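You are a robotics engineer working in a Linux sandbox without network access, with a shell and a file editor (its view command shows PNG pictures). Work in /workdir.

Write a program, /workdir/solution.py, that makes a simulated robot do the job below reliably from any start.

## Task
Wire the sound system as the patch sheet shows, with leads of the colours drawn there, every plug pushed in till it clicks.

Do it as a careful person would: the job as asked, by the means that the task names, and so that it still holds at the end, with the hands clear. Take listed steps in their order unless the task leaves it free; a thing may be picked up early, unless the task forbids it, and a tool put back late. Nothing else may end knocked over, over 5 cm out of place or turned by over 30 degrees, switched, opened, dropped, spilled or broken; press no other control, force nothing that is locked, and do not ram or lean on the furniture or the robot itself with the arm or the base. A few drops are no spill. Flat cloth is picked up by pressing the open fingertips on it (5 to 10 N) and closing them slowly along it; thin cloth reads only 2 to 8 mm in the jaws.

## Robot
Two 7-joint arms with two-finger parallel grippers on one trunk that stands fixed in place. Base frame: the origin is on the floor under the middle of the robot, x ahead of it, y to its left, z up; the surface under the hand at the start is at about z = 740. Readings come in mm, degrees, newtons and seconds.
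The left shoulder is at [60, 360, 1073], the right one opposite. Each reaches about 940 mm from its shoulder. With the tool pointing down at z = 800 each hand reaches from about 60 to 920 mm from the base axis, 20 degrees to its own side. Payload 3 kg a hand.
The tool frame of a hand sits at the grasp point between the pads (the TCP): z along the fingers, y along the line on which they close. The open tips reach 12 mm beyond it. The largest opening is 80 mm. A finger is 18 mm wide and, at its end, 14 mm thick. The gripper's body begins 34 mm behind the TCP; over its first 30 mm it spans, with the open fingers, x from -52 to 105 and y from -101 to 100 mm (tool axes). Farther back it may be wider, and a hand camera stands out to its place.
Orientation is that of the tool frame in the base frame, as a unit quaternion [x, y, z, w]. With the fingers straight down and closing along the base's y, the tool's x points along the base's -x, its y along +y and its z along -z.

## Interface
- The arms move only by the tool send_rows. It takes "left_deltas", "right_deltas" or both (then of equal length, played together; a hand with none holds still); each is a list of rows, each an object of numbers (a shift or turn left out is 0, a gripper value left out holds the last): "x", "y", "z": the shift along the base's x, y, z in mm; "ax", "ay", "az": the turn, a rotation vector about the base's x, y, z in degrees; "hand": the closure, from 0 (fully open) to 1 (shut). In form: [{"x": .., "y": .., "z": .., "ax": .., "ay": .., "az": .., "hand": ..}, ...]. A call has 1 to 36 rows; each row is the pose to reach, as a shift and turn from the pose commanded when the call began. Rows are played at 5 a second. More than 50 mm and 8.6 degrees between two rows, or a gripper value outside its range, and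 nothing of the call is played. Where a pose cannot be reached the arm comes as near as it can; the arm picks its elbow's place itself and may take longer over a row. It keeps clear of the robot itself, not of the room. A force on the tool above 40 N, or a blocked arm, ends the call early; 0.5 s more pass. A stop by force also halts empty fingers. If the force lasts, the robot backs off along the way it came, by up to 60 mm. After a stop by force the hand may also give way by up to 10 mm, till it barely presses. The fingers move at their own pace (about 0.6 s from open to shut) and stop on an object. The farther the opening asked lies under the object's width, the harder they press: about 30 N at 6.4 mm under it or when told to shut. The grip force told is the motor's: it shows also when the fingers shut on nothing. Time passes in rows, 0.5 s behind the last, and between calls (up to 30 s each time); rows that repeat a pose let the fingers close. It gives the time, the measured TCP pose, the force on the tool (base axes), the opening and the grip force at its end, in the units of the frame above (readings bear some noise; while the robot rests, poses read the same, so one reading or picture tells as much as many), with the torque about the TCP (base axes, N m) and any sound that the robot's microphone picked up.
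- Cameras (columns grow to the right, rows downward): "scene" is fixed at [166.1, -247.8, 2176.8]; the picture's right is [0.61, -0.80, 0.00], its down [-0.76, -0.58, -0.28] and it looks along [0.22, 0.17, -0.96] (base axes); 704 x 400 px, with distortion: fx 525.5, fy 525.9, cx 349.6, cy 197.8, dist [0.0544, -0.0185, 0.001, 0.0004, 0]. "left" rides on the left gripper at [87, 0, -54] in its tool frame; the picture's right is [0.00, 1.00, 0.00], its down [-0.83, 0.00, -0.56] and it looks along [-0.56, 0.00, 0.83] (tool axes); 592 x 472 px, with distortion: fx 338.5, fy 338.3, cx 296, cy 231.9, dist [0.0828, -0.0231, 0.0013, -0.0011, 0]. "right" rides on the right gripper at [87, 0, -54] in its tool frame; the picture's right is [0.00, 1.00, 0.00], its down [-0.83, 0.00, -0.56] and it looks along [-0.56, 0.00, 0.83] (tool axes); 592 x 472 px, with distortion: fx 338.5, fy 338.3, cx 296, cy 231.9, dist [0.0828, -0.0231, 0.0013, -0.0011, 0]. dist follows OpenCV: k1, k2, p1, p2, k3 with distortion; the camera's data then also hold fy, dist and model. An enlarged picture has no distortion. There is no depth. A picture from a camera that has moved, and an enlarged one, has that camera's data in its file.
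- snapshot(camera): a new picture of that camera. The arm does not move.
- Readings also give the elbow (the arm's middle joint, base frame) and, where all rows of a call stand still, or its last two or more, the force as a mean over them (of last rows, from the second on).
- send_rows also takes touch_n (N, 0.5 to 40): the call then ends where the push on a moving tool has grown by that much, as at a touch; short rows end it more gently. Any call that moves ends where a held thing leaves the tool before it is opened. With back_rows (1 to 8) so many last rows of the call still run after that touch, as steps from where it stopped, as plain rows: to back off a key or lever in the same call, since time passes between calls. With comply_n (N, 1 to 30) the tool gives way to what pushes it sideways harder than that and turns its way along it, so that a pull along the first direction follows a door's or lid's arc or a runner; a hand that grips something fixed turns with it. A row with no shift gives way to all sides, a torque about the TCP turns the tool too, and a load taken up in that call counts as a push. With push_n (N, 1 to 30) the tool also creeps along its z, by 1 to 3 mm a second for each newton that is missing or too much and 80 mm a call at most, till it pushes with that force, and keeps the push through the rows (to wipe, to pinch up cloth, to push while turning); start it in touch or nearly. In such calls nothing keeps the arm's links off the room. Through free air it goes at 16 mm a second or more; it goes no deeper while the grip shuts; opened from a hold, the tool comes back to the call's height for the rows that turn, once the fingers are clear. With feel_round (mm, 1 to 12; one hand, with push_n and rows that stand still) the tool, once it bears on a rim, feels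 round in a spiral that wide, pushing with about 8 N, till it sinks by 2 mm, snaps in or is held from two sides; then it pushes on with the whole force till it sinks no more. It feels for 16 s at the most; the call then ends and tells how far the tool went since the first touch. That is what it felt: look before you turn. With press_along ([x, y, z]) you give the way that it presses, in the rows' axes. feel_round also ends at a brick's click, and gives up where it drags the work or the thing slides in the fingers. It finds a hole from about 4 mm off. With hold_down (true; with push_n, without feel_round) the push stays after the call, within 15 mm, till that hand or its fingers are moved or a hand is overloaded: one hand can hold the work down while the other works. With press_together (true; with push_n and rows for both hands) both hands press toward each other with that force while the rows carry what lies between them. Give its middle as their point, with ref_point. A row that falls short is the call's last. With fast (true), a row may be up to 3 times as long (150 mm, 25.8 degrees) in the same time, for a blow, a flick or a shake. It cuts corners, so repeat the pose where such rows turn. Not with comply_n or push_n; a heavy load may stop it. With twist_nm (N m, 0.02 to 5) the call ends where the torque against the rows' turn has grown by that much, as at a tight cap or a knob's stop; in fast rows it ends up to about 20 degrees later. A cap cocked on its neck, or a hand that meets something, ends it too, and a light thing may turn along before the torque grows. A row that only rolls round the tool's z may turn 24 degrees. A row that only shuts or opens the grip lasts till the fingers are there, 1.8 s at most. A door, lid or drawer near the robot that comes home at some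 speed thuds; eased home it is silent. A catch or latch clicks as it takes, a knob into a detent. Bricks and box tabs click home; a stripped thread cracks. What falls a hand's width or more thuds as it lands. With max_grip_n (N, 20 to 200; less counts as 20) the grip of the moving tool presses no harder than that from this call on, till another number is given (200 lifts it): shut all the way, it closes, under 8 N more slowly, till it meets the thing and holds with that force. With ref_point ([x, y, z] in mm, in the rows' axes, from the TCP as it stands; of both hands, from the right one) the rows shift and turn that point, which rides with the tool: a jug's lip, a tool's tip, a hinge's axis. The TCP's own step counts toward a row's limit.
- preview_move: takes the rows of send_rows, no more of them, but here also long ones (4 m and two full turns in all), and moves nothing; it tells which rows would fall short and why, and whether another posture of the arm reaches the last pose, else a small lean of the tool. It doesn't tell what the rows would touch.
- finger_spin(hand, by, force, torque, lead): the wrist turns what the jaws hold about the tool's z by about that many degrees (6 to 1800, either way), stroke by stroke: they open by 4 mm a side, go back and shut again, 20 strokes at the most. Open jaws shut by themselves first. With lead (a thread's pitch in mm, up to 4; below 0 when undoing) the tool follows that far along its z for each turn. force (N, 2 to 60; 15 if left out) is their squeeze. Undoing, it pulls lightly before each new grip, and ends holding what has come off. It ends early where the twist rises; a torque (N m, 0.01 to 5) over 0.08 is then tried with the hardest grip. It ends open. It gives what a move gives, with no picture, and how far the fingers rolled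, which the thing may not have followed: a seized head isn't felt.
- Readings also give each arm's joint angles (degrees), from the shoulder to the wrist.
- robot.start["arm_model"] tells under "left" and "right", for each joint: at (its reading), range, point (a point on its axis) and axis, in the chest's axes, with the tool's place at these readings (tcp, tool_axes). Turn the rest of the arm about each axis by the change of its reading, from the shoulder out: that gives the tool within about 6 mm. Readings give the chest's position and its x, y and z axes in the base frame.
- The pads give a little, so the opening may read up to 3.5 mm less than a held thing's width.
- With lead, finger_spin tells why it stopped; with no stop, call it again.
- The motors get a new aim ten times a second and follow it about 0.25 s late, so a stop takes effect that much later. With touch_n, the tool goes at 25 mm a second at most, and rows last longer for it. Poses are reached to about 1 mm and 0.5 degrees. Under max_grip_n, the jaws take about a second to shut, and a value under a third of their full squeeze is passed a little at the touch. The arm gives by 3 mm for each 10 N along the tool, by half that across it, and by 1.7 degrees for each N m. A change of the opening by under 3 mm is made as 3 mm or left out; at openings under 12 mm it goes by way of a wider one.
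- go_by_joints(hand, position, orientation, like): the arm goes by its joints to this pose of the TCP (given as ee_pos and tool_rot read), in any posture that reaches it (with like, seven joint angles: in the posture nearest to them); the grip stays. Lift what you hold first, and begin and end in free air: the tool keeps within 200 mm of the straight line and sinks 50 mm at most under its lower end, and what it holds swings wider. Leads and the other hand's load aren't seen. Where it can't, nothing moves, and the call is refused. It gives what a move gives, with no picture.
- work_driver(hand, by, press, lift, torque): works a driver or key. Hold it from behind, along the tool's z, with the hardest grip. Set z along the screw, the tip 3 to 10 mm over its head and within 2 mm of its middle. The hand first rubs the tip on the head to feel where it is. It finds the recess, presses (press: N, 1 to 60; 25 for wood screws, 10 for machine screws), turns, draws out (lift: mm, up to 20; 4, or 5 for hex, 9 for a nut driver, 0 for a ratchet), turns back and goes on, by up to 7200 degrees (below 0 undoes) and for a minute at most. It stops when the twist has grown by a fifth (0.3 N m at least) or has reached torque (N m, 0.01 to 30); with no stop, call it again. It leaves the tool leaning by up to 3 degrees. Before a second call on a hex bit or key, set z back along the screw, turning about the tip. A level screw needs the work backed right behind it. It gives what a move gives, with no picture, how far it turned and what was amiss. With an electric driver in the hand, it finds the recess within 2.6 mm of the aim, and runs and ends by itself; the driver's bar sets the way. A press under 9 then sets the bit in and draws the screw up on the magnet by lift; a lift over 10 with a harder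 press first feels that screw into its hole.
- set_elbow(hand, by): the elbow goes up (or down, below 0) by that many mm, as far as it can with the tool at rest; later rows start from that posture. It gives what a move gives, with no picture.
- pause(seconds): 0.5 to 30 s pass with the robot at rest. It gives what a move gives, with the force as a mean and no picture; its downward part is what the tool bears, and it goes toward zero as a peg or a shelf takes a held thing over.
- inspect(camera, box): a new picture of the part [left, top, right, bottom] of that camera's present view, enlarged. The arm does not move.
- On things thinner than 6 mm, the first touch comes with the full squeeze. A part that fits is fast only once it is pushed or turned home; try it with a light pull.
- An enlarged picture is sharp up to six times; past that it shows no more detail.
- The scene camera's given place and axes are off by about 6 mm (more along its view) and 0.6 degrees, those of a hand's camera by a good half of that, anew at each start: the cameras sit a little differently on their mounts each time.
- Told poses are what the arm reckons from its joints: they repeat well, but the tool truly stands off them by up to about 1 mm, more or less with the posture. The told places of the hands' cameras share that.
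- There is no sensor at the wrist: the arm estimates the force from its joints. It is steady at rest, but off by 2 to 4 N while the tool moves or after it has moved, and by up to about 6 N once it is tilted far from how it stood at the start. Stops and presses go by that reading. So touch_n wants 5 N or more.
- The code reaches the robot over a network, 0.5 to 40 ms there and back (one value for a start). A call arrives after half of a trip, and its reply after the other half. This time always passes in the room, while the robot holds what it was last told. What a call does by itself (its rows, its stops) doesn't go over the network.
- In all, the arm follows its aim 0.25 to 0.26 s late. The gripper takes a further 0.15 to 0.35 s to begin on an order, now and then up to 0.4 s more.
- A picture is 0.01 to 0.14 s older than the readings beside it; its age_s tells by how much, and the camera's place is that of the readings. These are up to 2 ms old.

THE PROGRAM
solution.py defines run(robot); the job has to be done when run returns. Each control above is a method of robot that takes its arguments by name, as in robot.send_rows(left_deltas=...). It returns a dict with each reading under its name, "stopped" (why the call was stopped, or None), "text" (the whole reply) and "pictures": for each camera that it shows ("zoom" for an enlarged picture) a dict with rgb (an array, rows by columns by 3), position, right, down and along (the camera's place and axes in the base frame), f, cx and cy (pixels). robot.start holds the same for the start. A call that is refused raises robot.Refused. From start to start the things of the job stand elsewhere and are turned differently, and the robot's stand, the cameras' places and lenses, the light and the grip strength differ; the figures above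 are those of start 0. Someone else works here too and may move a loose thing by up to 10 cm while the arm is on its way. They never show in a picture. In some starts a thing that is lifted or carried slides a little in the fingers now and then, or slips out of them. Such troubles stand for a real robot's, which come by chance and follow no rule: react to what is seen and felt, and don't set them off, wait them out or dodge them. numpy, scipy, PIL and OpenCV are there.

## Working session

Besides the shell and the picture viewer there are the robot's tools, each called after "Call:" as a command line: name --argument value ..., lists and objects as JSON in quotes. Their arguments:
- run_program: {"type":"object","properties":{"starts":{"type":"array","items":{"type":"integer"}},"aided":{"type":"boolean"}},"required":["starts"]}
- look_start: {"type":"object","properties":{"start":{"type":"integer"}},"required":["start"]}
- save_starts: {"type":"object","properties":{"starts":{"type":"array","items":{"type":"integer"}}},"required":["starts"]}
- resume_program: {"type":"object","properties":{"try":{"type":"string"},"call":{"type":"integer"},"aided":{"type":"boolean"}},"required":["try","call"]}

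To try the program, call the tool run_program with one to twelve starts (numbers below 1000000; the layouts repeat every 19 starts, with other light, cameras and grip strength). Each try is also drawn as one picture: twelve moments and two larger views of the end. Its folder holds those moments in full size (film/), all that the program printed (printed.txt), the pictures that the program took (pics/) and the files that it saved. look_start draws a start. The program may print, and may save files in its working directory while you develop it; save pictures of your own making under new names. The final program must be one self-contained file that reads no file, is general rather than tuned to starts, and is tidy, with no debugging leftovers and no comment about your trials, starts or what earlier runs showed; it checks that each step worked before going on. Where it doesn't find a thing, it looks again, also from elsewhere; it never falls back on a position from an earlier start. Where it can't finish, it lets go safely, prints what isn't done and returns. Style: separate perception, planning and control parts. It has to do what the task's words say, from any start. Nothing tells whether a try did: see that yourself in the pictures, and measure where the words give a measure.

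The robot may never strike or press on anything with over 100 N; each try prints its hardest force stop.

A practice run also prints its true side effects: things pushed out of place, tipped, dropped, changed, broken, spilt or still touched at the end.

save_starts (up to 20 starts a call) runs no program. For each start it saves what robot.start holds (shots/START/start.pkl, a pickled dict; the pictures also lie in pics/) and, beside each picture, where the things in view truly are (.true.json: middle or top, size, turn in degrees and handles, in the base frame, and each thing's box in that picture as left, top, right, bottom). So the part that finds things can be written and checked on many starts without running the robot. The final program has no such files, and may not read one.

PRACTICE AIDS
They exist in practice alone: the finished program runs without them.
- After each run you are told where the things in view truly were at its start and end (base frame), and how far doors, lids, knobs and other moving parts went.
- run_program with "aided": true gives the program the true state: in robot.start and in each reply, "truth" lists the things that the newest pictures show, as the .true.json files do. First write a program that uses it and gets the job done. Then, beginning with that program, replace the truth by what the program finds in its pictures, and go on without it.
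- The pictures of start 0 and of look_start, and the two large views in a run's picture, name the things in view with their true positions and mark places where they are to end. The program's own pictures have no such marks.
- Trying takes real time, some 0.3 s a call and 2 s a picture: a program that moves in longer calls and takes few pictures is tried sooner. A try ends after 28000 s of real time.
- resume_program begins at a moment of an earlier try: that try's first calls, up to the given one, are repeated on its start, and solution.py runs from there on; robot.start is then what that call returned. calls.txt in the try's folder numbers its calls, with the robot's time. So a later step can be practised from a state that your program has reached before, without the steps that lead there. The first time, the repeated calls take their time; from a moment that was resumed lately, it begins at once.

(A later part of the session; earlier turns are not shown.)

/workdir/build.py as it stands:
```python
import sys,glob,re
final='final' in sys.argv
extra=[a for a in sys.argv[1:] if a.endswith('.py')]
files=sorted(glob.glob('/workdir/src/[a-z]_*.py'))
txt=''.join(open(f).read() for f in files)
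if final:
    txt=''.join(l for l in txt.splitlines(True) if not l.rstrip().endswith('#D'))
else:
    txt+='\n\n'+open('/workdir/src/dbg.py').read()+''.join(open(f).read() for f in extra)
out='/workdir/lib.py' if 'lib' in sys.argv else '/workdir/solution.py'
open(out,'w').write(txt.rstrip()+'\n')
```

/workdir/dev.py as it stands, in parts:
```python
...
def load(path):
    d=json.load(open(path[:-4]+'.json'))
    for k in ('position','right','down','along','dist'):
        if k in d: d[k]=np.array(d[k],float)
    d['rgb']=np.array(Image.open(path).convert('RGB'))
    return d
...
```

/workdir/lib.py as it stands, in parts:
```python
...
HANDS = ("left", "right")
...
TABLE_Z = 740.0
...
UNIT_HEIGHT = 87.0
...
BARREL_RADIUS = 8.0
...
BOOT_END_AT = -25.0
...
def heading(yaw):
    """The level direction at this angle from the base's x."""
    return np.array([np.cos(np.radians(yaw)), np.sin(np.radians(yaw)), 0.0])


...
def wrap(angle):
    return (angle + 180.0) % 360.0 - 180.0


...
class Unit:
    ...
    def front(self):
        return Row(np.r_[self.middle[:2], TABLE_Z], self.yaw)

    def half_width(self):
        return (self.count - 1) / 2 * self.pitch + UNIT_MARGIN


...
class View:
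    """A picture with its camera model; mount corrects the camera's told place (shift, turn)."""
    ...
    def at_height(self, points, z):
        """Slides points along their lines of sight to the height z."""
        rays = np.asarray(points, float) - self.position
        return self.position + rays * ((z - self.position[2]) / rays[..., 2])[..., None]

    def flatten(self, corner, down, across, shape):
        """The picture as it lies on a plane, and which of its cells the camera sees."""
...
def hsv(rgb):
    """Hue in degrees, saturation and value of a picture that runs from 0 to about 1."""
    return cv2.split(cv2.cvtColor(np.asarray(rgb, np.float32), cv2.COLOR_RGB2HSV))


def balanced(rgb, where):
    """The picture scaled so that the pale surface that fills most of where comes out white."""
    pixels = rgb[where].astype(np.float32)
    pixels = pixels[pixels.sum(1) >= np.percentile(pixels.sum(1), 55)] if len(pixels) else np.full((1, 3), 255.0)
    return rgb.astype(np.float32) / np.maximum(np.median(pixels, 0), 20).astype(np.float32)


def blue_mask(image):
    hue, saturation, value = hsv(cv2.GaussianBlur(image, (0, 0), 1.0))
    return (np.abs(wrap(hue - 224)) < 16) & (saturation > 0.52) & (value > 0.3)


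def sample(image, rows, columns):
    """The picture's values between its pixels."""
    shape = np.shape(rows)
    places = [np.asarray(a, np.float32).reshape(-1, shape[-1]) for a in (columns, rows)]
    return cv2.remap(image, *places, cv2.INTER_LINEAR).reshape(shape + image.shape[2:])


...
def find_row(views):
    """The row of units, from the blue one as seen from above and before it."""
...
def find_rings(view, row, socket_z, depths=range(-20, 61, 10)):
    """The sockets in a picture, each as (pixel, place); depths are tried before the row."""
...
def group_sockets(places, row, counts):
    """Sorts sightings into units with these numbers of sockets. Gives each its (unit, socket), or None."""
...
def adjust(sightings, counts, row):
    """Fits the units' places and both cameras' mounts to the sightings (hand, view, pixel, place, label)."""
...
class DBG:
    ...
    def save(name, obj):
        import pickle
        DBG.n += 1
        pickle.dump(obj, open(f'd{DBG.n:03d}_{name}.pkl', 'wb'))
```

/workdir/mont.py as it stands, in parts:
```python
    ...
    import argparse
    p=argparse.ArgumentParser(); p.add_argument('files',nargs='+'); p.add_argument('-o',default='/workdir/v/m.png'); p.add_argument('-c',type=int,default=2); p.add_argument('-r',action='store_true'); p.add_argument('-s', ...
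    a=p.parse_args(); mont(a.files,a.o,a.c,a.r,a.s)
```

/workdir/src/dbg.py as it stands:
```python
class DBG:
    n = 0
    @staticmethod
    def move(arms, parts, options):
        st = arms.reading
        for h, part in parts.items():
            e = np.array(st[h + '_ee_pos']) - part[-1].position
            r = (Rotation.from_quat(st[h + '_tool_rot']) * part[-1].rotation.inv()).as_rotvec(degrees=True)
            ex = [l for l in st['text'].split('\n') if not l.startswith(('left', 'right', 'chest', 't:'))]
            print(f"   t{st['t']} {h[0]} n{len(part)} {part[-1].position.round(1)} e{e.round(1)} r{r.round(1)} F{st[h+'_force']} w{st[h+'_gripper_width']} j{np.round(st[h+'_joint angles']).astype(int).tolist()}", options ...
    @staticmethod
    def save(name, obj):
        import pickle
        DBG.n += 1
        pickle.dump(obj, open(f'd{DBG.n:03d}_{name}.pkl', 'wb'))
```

```bash
cd /workdir; cat > src/c_sheet.py <<'E'
# ----------------------------------------------------------------------------------------------
# Perception: the patch sheet
# ----------------------------------------------------------------------------------------------

@dataclass
class Link:
    """One line of the sheet: its colour (an index into the hues) and its sockets as (unit, socket)."""
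    colour: int
    ends: tuple


@dataclass
class Sheet:
    counts: list
    hues: list
    links: list


def upright_sheet(view):
    """The picture turned upright and balanced on the paper, and the box of the blue block drawn on it."""
    rgb = view.rgb[::-1, ::-1]
    image = balanced(rgb, rgb.max(-1) - rgb.min(-1) < 0.35 * rgb.max(-1))
    labels, _ = ndimage.label(ndimage.binary_opening(blue_mask(image), np.ones((2, 2))))
    best = None
    for rows, columns in ndimage.find_objects(labels):
        height, width = rows.stop - rows.start, columns.stop - columns.start
        below = image[rows.stop + 3:rows.stop + height, columns].min(-1)
        above = image[max(rows.start - 5, 0):max(rows.start - 2, 0), columns].min(-1)
        on_paper = below.size and above.size and np.median(below) > 0.55 and np.median(above) > 0.55
        if on_paper and width > 50 and 1.4 < width / height < 3.5 and (best is None or width > best[2]):
            best = columns.start, rows.start, width, height
    return image, best


def sheet_box(view):
    """The part of a picture that holds the sheet's diagram, or None."""
    _, block = upright_sheet(view)
    if block is None:
        return None
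    left, top, width, height = block
    rows, columns = view.rgb.shape[:2]
    box = (columns - left - 2.5 * width, rows - top - 3.4 * height,
           columns - left + 0.85 * width, rows - top + 0.5 * height)
    return [int(v) for v in np.clip(box, 0, [columns, rows] * 2)]


def sheet_symbols(image, block):
    """The sockets drawn in the blocks, as (column, row) from left to right: dark dots in light rings."""
    _, top, width, height = block
    grey = cv2.GaussianBlur(image.mean(-1), (0, 0), width / 400)
    rows, columns = np.mgrid[top + 0.6 * height:top + 1.05 * height:0.5, 0:grey.shape[1]:0.5]
    best = np.full(rows.shape, -1.0)
    for radius in width * np.array([0.034, 0.037, 0.040]):
        steps = []
        for angle in np.radians(np.arange(-30, 211, 30)):
            ring, dot = (sample(grey, rows - r * np.sin(angle), columns + r * np.cos(angle))
                         for r in (radius, 0.62 * radius))
            steps.append((ring - dot) / (ring + 0.25))
        best = np.maximum(best, np.sort(steps, 0)[:3].mean(0))
    peaks = (best > 0.12) & (best == ndimage.maximum_filter(best, int(width * 0.2)))
    found = np.c_[columns[peaks], rows[peaks]]
    lines = [np.polyfit(*found[list(pair)].T, 1) for pair in itertools.combinations(range(len(found)), 2)
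             if np.ptp(found[list(pair), 0]) > width]
    on_line = [np.abs(np.polyval(line, found[:, 0]) - found[:, 1]) < 0.02 * width for line in lines]
    found = found[max(on_line, key=np.sum)] if lines else found[:0]
    return found[np.argsort(found[:, 0])]


def line_bottom(mask, column, row, width):
    """Follows a drawn line downward, across the lines that cross it, to where it runs level."""
    last, reach = row, int(np.ceil(0.03 * width))
    while row < min(last + 0.06 * width, mask.shape[0] - 1):
        row += 1
        middle = int(round(column))
        near = np.flatnonzero(mask[row, max(middle - reach, 0):middle + reach + 1]) + max(middle - reach, 0)
        if np.any(np.abs(near - column) < 0.6 * reach):
            last = row
            if len(near) < 1.2 * reach:
                column += np.clip(near.mean() - column, -0.4, 0.4)
    return np.array([column, last])


def read_sheet(view):
    """The units' numbers of sockets and the coloured lines between them, or None if they don't add up."""
    image, block = upright_sheet(view)
    symbols = sheet_symbols(image, block) if block else []
    if len(symbols) < 4:
        return None
    width, height = block[2:]
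    gaps = np.diff(symbols[:, 0])
    owners = np.r_[0, np.cumsum(gaps > 1.3 * np.median(gaps))]
    slope = np.polyfit(*symbols.T, 1)[0]
    hue, saturation, value = hsv(cv2.GaussianBlur(image, (0, 0), 0.7))
    inked = (saturation > 0.35) & (value > 0.25)
    hues, masks, ends = [], [], []
    for k, (column, row) in enumerate(symbols):
        below = np.s_[int(row + 0.27 * height):int(row + 0.4 * height), int(column) - 2:int(column) + 4]
        if inked[below].mean() < 0.25:
            continue
        tint = float(np.median(hue[below][inked[below]]))
        if all(abs(wrap(tint - other)) > 20 for other in hues):
            hues.append(tint)
            masks.append(inked & (np.abs(wrap(hue - tint)) < 20))
        colour = int(np.argmin(np.abs(wrap(tint - np.array(hues)))))
        bottom = line_bottom(masks[colour], column, int(row + 0.27 * height), width)
        label = int(owners[k]), int(k - np.argmax(owners == owners[k]))
        ends.append((colour, bottom[1] - slope * bottom[0], bottom, label))
    ends.sort(key=lambda end: end[:2])
    links = []
    for first, second in zip(ends[::2], ends[1::2]):
        between = np.linspace(first[2], second[2], 30)[5:-5].astype(int)
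        drawn = np.mean([masks[first[0]][r - int(0.05 * width):r + int(0.03 * width), c].any() for c, r in between])
        if first[0] != second[0] or abs(first[1] - second[1]) > 0.15 * height or drawn < 0.6:
            return None
        links.append(Link(first[0], tuple(sorted((first[3], second[3])))))
    return Sheet(np.bincount(owners).tolist(), hues, links) if links and len(ends) % 2 == 0 else None


E
cat > src/d_leads.py <<'E'
# ----------------------------------------------------------------------------------------------
# Perception: plugs and cords on the table
# ----------------------------------------------------------------------------------------------

@dataclass(eq=False)
class Plug:
    position: np.ndarray      # the barrel's middle
    yaw: float                # toward the tip
    colour: int
    score: float = 1.0

    def point(self, along, across=0.0):
        along, across = np.asarray(along, float)[..., None], np.asarray(across, float)[..., None]
        return self.position + along * heading(self.yaw) + across * heading(self.yaw + 90)


def grid(along, across):
    return np.stack(np.meshgrid(along, across), -1).reshape(-1, 2)


class TableMap:
    """A picture laid flat on the table, split into the leads' colours. Rows run along x, columns along y."""
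    BARREL = grid(np.linspace(-13, 13, 9), np.linspace(-6, 6, 5))
    AROUND = np.r_[grid(np.linspace(-12, 12, 5), [-10.5, 10.5]), grid([-18.5, 18.5], [-7, -5, 5, 7])]
    COLLAR = grid([17.5, 21, 25, 29], [-2, 0, 2])
    BOOT = grid([-18, -20, -22], [-1, 0, 1])
    CORD = grid([-28, -31, -34], [0])

    def __init__(self, view, hues, units, middle, size, step):
        self.view, self.step = view, step
        self.z = TABLE_Z + BARREL_RADIUS - 1.5
        self.corner = np.r_[np.asarray(middle)[:2] - np.asarray(size) / 2, self.z]
        shape = tuple(int(length / step) for length in size)
        image, seen = view.flatten(self.corner, [step, 0, 0], [0, step, 0], shape)
        self.on_units = self._cover(units, shape)
        self.seen = seen & ~self.on_units
        self.image = balanced(image, self.seen)
        hue, saturation, value = hsv(cv2.GaussianBlur(self.image, (0, 0), 0.7 / step))
        strength = np.clip((saturation - 0.27) / 0.25, 0, 1) * np.clip((value - 0.12) / 0.1, 0, 1) * self.seen
        self.tints = [(strength * np.clip((32 - np.abs(wrap(hue - tint))) / 12, 0, 1)).astype(np.float32)
                      for tint in hues]
        self.coloured = np.max(self.tints, 0)
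        self.dark = (np.clip((0.55 - value) / 0.25, 0, 1) * (1 - self.coloured) * self.seen).astype(np.float32)

    def _cover(self, units, shape):
        cover = np.zeros(shape, np.uint8)
        for box in units:
            half = box.half_width() + 3
            corners = [box.front().point(left, before, up)
                       for left in (-half, half) for before in (1.0, -400.0) for up in (0.0, UNIT_HEIGHT)]
            cells = self.cells(self.view.at_height(corners, self.z))[:, ::-1]
            cv2.fillConvexPoly(cover, cv2.convexHull(cells.astype(np.int32)), 1)
        return cover > 0

    def cells(self, points):
        return (np.asarray(points)[..., :2] - self.corner[:2]) / self.step

    def points(self, mask):
        return self.corner[:2] + self.step * np.argwhere(mask)

    def read(self, layer, points):
        cells = self.cells(points)
        return sample(layer, cells[..., 0], cells[..., 1])

    def as_seen(self, plug):
        """Where a raised plug shows in the map."""
        position = self.view.at_height(plug.position, self.z)
        return Plug(position, plug.yaw, plug.colour)

    def _plug_score(self, colour, poses):
        """How much a plug of this colour shows at each pose (x, y, yaw)."""
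        cos, sin = (f(np.radians(poses[:, 2:])) for f in (np.cos, np.sin))

        def mean(layer, spots):
            points = np.stack([poses[:, :1] + cos * spots[:, 0] - sin * spots[:, 1],
                               poses[:, 1:2] + sin * spots[:, 0] + cos * spots[:, 1]], -1)
            return self.read(layer, points).mean(1)

        own = self.tints[colour]
        barrel = 0.4 * mean(own, self.BARREL) + 0.6 * np.minimum(mean(self.coloured, self.BARREL),
                                                                 2 * mean(own, self.BARREL))
        return (barrel - 0.45 * mean(own, self.AROUND) - 0.3 * mean(own, self.COLLAR)
                + 0.3 * mean(self.dark, self.BOOT) - 0.15 * mean(own, self.BOOT) + 0.2 * mean(self.coloured, self.CORD))

    def find_plugs(self, colour):
        """The plugs of a colour that show in the map, the clearest first."""
        thick = cv2.GaussianBlur(self.tints[colour], (0, 0), 4.5 / self.step)
        seeds = self.points((thick > 0.55) & (thick == ndimage.maximum_filter(thick, int(9 / self.step))))
        coarse = np.array([(along * np.cos(np.radians(yaw)), along * np.sin(np.radians(yaw)), yaw)
                           for yaw in range(0, 360, 8) for along in range(-10, 11, 2)])
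        moves = np.array(list(itertools.product((0, -1, 1, -2, 2), repeat=3)))
        found = []
        for seed in seeds:
            poses = coarse + np.r_[seed, 0]
            for size in ([1.5, 1.5, 4], [0.7, 0.7, 2], [0.3, 0.3, 0.8], [0, 0, 0]):
                scores = self._plug_score(colour, poses)
                pose = poses[np.argmax(scores)]
                poses = pose + moves * size
            found.append(Plug(np.r_[pose[:2], self.z], wrap(pose[2]), colour, float(scores.max())))
        plugs = []
        for plug in sorted(found, key=lambda plug: -plug.score):
            if plug.score > 0.85 and all(np.linalg.norm(plug.position - other.position) > 14 for other in plugs):
                plugs.append(plug)
        return plugs

    def follow_cord(self, plug, others, length=620.0):
        """Follows a plug's cord, which is stiff, through its crossings.

        Gives for each of the other plugs that it may lead to a list of (cost, path), and the best open path.
        """
        stride, turns = 4.0, np.radians(np.arange(-20.0, 20.1, 2.5))
        own = cv2.GaussianBlur(self.tints[plug.colour], (0, 0), 1.2 / self.step)
        ridge = np.minimum(own / 0.8, 1.0)
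        hidden = np.maximum(self.coloured - self.tints[plug.colour], ~self.seen).astype(np.float32)
        price = (3.0 * (1 - ridge) ** 2 * (1 - 0.85 * cv2.dilate(hidden, np.ones((3, 3))))).astype(np.float32)
        angle = np.radians(plug.yaw + 180 + np.array([-8.0, 0.0, 8.0]).repeat(3))
        place = plug.point(np.full(9, BOOT_END_AT), np.tile([-1.5, 0, 1.5], 3))[:, :2]
        cost, bend = np.zeros(9), np.zeros(9)
        places, parents, arrivals = [place], [], {other: [] for other in others}

        def path_to(level, index):
            path = []
            for k in range(level, -1, -1):
                path.append(places[k][index])
                index = parents[k - 1][index] if k else 0
            return np.array(path[::-1])

        open_end = 0, 0
        for level in range(1, int(length / stride)):
            parent = np.repeat(np.arange(len(cost)), len(turns))
            turn = np.tile(turns, len(cost))
            angle = angle[parent] + turn
            step = stride * np.c_[np.cos(angle), np.sin(angle)]
            place = place[parent] + step
            met = self.read(price, np.stack([place, place - step / 2], 1)).mean(1)
            cost = cost[parent] + met + 6.0 * turn ** 2 + 10.0 * (turn - bend[parent]) ** 2
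            bend = 0.6 * bend[parent] + 0.4 * turn
            order = np.argsort(cost)
            order = order[cost[order] < cost[order[0]] + 14]
            keys = np.round(np.c_[place[order] / 1.5, angle[order] / 0.07]).astype(np.int64) @ [1 << 40, 1 << 20, 1]
            keep = order[np.sort(np.unique(keys, return_index=True)[1])[:900]]
            place, angle, cost, bend = place[keep], angle[keep], cost[keep], bend[keep]
            places.append(place)
            parents.append(parent[keep])
            if met[keep[0]] < 0.6 and cost[0] < 6 + 0.3 * level:
                open_end = level, 0
            for other in others:
                miss = np.linalg.norm(place - other.point(BOOT_END_AT - 2)[:2], axis=1)
                skew = np.abs(wrap(np.degrees(angle) - other.yaw))
                total = np.where((miss < 5) & (skew < 35), cost + (miss / 4) ** 2 + (skew / 20) ** 2, np.inf)
                if np.isfinite(total.min()):
                    arrivals[other].append((float(total.min()), path_to(level, int(np.argmin(total)))))
        return arrivals, path_to(*open_end)


def path_length(path):
    return float(np.linalg.norm(np.diff(path, axis=0), axis=1).sum())


E
python3 build.py lib; cat > viz.py <<'E'
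from lib import *
from PIL import Image
def draw(tm,plugs=(),paths=(),scale=1.0,pts=(),boxes=(),text=None):
    im=np.clip(tm.image*200,0,255).astype(np.uint8); im[~tm.seen]//=2
    k=scale*tm.step
    im=cv2.resize(im,None,fx=k,fy=k,interpolation=cv2.INTER_CUBIC)
    im=np.ascontiguousarray(im[::-1,::-1]); H,W=im.shape[:2]
    def px(p):
        c=(tm.cells(p)+.5)*k-.5; return np.round(np.stack([W-1-c[...,1],H-1-c[...,0]],-1)).astype(np.int32)
    for p in plugs:
        cv2.polylines(im,[px(p.point([-15,15,15,49,15,15,-15],[-8,-8,0,0,0,8,8]))],True,(255,0,0),1)
        cv2.putText(im,f'{p.score:.2f}',tuple(int(v) for v in px(p.point(55))),0,.35,(0,0,0),1)
    cols=[(255,0,0),(0,0,0),(0,255,255),(255,0,255),(0,0,255),(255,255,255)]
    for i,p in enumerate(paths): cv2.polylines(im,[px(p)],False,cols[i%6],1)
    for p in pts: 
        q=px(p); q=q[(q[:,0]>=0)&(q[:,0]<W)&(q[:,1]>=0)&(q[:,1]<H)]; im[q[:,1],q[:,0]]=(255,0,0)
    for b in boxes: cv2.polylines(im,[px(b)],True,(0,0,255),1)
    if text: cv2.putText(im,text,(3,14),0,.45,(255,255,0),1)
    return im
def sheet_of(ims,cols,out='/workdir/v/m.png'):
    h=max(i.shape[0] for i in ims); w=max(i.shape[1] for i in ims)
    W=np.zeros((h*((len(ims)+cols-1)//cols),w*cols,3),np.uint8)
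    for j,i in enumerate(ims): W[h*(j//cols):h*(j//cols)+i.shape[0],w*(j%cols):w*(j%cols)+i.shape[1]]=i
    Image.fromarray(W).save(out)
E
cat > t2.py <<'E'
import pickle,time
from viz import *
np.set_printoptions(precision=2,suppress=True,linewidth=200)
ims=[]
for st in (5,14,18):
    L=pickle.load(open(f'runs/006_start{st}/d001_survey.pkl','rb'))
    for p in L['sheet']:
        v=View(p); t=time.time(); print(sheet_box(v),read_sheet(v),time.time()-t)
    row=find_row([View(p) for p in L['over']]); S=[]
    for h,p in L['sock']:
        v=View(p); S+=[(h,v,px,q) for px,q in find_rings(v,row,786)]
    lab=group_sockets(np.array([s[3] for s in S]),row,(3,6,3,3))
    m,U,e=adjust([S[k]+(l,) for k,l in lab.items()],(3,6,3,3),row)
    T=[t for t in L['truth'] if t['name']=='jack plug']
    for h,p in zip(HANDS,L['over']):
        v=View(p,m[h]); t=time.time()
        tm=TableMap(v,[143,48,268],U,[row.origin[0]-200,v.position[1]],(460,760),1.0)
        P=[];paths=[]
        for c in range(3):
            Q=tm.find_plugs(c); P+=Q
            for q in Q:
                arr,op=tm.follow_cord(q,[o for o in Q if o is not q])
                res=[(round(float(o.position[1])),[(round(a[0],1),int(path_length(a[1]))) for a in sorted(l,key=lambda a:a[0])[:1]]) for o,l in arr.items() if l]
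                c0=q.point(12); tt=min(T,key=lambda t:np.linalg.norm(t['centre'][:2]-c0[:2]))
                print(st,h,c,q.position[:2],round(q.score,2),'err',(c0-tt['centre'])[:2],round(wrap(q.yaw-tt['yaw']-90)),res)
                al=[a for l in arr.values() for a in l]
                paths.append(min(al,key=lambda a:a[0])[1] if al else op)
        print(time.time()-t)
        ims.append(draw(tm,P,paths,1.2))
sheet_of(ims,2)
E
python3 t2.py
```

```text
[108, 126, 513, 364] Sheet(counts=[3, 6, 3, 3], hues=[141.9297637939453, 46.158935546875, 267.0972595214844], links=[Link(colour=0, ends=((0, 1), (1, 0))), Link(colour=0, ends=((0, 2), (1, 1))), Link(colour=1, ends=((1, 2), (2, 0))), Link(colour=1, ends=((1, 3), (2, 1))), Link(colour=2, ends=((1, 4), (3, 1))), Link(colour=2, ends=((1, 5), (3, 2)))]) 0.15401053428649902
[0, 53, 592, 459] Sheet(counts=[3, 6, 3, 3], hues=[142.108642578125, 48.068668365478516, 267.1681213378906], links=[Link(colour=0, ends=((0, 1), (1, 0))), Link(colour=0, ends=((0, 2), (1, 1))), Link(colour=1, ends=((1, 2), (2, 0))), Link(colour=1, ends=((1, 3), (2, 1))), Link(colour=2, ends=((1, 4), (3, 1))), Link(colour=2, ends=((1, 5), (3, 2)))]) 0.18401837348937988
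5 left 0 [498.83 423.66] 1.42 err [2.01 1.  ] 0 []
5 left 0 [568.83 230.66] 1.39 err [ 1.79 -0.46] -1 [(293, [(44.9, 416)])]
5 left 0 [522.6  359.84] 1.38 err [1.79 0.18] 0 []
5 left 0 [542.03 293.26] 1.37 err [1.99 0.14] 0 [(231, [(44.6, 415)])]
5 left 1 [558.83  31.66] 1.5 err [ 0.78 -1.34] 1 [(82, [(3.8, 415)]), (128, [(4.7, 428)])]
5 left 1 [527.73  81.66] 1.49 err [ 0.7 -1.1] 177 [(32, [(3.9, 416)]), (128, [(3.1, 420)])]
5 left 1 [522.83 127.66] 1.48 err [ 0.18 -1.82] 178 [(32, [(4.6, 427)]), (82, [(3.0, 420)])]
5 left 1 [562.53 -35.34] 1.45 err [ 1.51 -0.93] 0 []
5 left 1 [487.85  87.29] 0.99 err [-63.03   6.96] -7 [(82, [(62.2, 580)]), (128, [(63.0, 588)])]
5 left 1 [522.11 -33.52] 0.91 err [15.36 50.06] -173 []
4.811203718185425
5 right 1 [558.43  32.73] 1.5 err [ 0.4  -0.43] 0 [(-34, [(3.0, 416)]), (83, [(4.0, 412)]), (131, [(4.5, 428)])]
5 right 1 [561.53 -33.97] 1.5 err [0.53 1.03] 3 [(33, [(3.2, 419)]), (83, [(4.4, 407)]), (131, [(3.9, 423)])]
5 right 1 [526.83  83.33] 1.5 err [-0.18  1.58] -178 [(33, [(4.1, 411)]), (-34, [(4.4, 403)]), (131, [(3.1, 415)])]
5 right 1 [524.36 130.82] 1.46 err [1.16 1.97] -178 [(33, [(4.4, 423)]), (-34, [(3.7, 419)]), (83, [(3.2, 415)])]
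5 right 1 [487.11  86.85] 0.96 err [-63.33   8.48] -17 [(33, [(77.6, 616)]), (-34, [(77.7, 607)]), (83, [(77.1, 604)]), (131, [(77.0, 615)])]
5 right 2 [ 496.83 -156.97] 1.5 err [ 0.83 -0.97] -1 []
5 right 2 [ 475.83 -237.97] 1.5 err [-20.47 -84.63] -14 []
5 right 2 [ 461.45 -304.12] 1.5 err [ -34.89 -150.94] -15 []
5 right 2 [482.83 -86.97] 1.49 err [-0.22  0.03] 0 []
4.497508764266968
[58, 118, 460, 356] Sheet(counts=[3, 6, 3, 3], hues=[141.962890625, 47.52643585205078, 267.04296875], links=[Link(colour=0, ends=((0, 1), (1, 0))), Link(colour=0, ends=((0, 2), (1, 1))), Link(colour=1, ends=((1, 2), (2, 0))), Link(colour=1, ends=((1, 3), (2, 1))), Link(colour=2, ends=((1, 4), (3, 1))), Link(colour=2, ends=((1, 5), (3, 2)))]) 0.1501314640045166
[0, 42, 569, 444] None 0.1745903491973877
14 left 0 [476.22 168.21] 1.46 err [-0.8  -0.12] -1 []
14 left 0 [496.02 284.47] 1.46 err [-0.06  1.04] 0 []
14 left 0 [476.9  229.49] 1.45 err [-0.11  0.07] 0 []
14 left 0 [504.   351.89] 1.43 err [-0.07  0.63] 1 []
14 left 1 [463.6   52.59] 1.5 err [-1.4  -0.25] 180 []
14 left 1 [439.     5.09] 1.46 err [-0.65 -1.43] 179 []
2.876100778579712
14 right 0 [474.74 169.95] 1.43 err [-2.38  2.62] 4 []
14 right 1 [ 470.3 -120.3] 1.5 err [-3.34 -0.16] -2 []
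14 right 1 [490.1 -54.9] 1.5 err [-3.54  0.24] -2 []
14 right 1 [461.6  53.4] 1.5 err [-3.41  0.82] -179 []
14 right 1 [435.6   8.7] 1.46 err [-3.69  2.65] -178 []
14 right 2 [ 504.3 -350.2] 1.5 err [ 22.71 -89.9 ] -28 []
14 right 2 [ 477.48 -267.02] 1.5 err [-3.73 -0.77] 1 []
14 right 2 [ 479.3 -411.9] 1.5 err [  -2.48 -152.16] -31 []
14 right 2 [ 471.52 -201.75] 1.49 err [-2.9 -0.6] 0 []
4.381101846694946
[0, 0, 592, 305] None 0.20385289192199707
None None 0.09224152565002441
18 left 0 [591.9  481.29] 1.5 err [ 0.85 -0.7 ] 1 [(413, [(2.9, 420)])]
18 left 0 [658.9  272.99] 1.5 err [ 0.93 -1.28] -2 [(333, [(11.1, 420)])]
18 left 0 [596.1  413.39] 1.49 err [ 1.07 -0.77] 0 [(481, [(2.9, 419)])]
18 left 0 [627.8  332.99] 1.49 err [0.65 0.1 ] 0 [(273, [(10.7, 420)])]
18 left 1 [639.2  103.69] 1.5 err [ 0.32 -1.81] 0 [(41, [(2.6, 420)]), (3, [(6.6, 291)]), (13, [(5.8, 323)])]
18 left 1 [659.48 216.32] 1.49 err [ 1.37 -1.27] -1 [(148, [(3.1, 419)])]
18 left 1 [634.   147.99] 1.49 err [ 1.48 -2.47] -2 [(216, [(2.8, 424)])]
18 left 1 [664.42  40.51] 1.45 err [-0.51 -1.84] 1 [(104, [(2.5, 416)]), (-9, [(6.8, 120)])]
18 left 1 [540.12   2.59] 1.02 err [-6.33 15.85] 26 [(104, [(5.9, 292)])]
18 left 1 [504.57  -8.9 ] 0.98 err [-63.13  -0.25] 156 [(41, [(6.1, 119)]), (13, [(4.3, 28)])]
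18 left 1 [628.26  24.94] 0.92 err [-58.22 -27.91] -173 []
18 left 1 [575.6   13.39] 0.86 err [29.5  26.17] 23 [(104, [(5.4, 328)]), (-9, [(4.7, 27)])]
18 left 2 [543.9  -11.01] 1.49 err [-0.33 -2.68] 0 []
6.577697992324829
18 right 1 [632.9 150.1] 1.47 err [0.54 0.19] 1 []
18 right 1 [664.92  43.11] 1.46 err [-0.11  0.99] 2 [(106, [(4.2, 424)])]
18 right 1 [640.42 106.11] 1.45 err [1.64 0.37] -1 [(43, [(4.0, 419)])]
18 right 1 [658.2 218.1] 1.41 err [0.12 0.76] 1 []
18 right 1 [618.58 226.28] 0.95 err [-63.28  12.11] 178 []
18 right 2 [555.92 -74.18] 1.49 err [0.82 0.32] 0 [(-9, [(3.1, 415)]), (-215, [(3.7, 320)]), (-69, [(2.1, 188)])]
18 right 2 [545.4  -8.6] 1.49 err [ 1.13 -0.11] 1 [(-74, [(2.9, 415)]), (-155, [(4.3, 512)]), (-85, [(2.0, 187)])]
18 right 2 [ 603.5 -215.3] 1.48 err [  46.97 -148.16] -36 [(-74, [(3.9, 319)]), (-9, [(10.1, 503)]), (-155, [(3.4, 419)]), (-69, [(9.2, 271)])]
18 right 2 [ 635.49 -155.36] 1.47 err [ 79.05 -88.07] -35 [(-74, [(13.8, 123)]), (-9, [(4.8, 515)]), (-215, [(3.5, 419)]), (-69, [(3.9, 287)])]
18 right 2 [344.6  -85.11] 0.86 err [-222.81  -24.11] -99 [(-9, [(1.6, 187)])]
18 right 2 [516.45 -81.89] 0.86 err [-62.13 -12.03] -172 [(-155, [(36.9, 123)])]
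18 right 2 [341.5  -69.37] 0.86 err [-218.84  -52.18] 100 [(-74, [(1.6, 187)]), (-155, [(3.2, 283)])]
6.007817983627319
```

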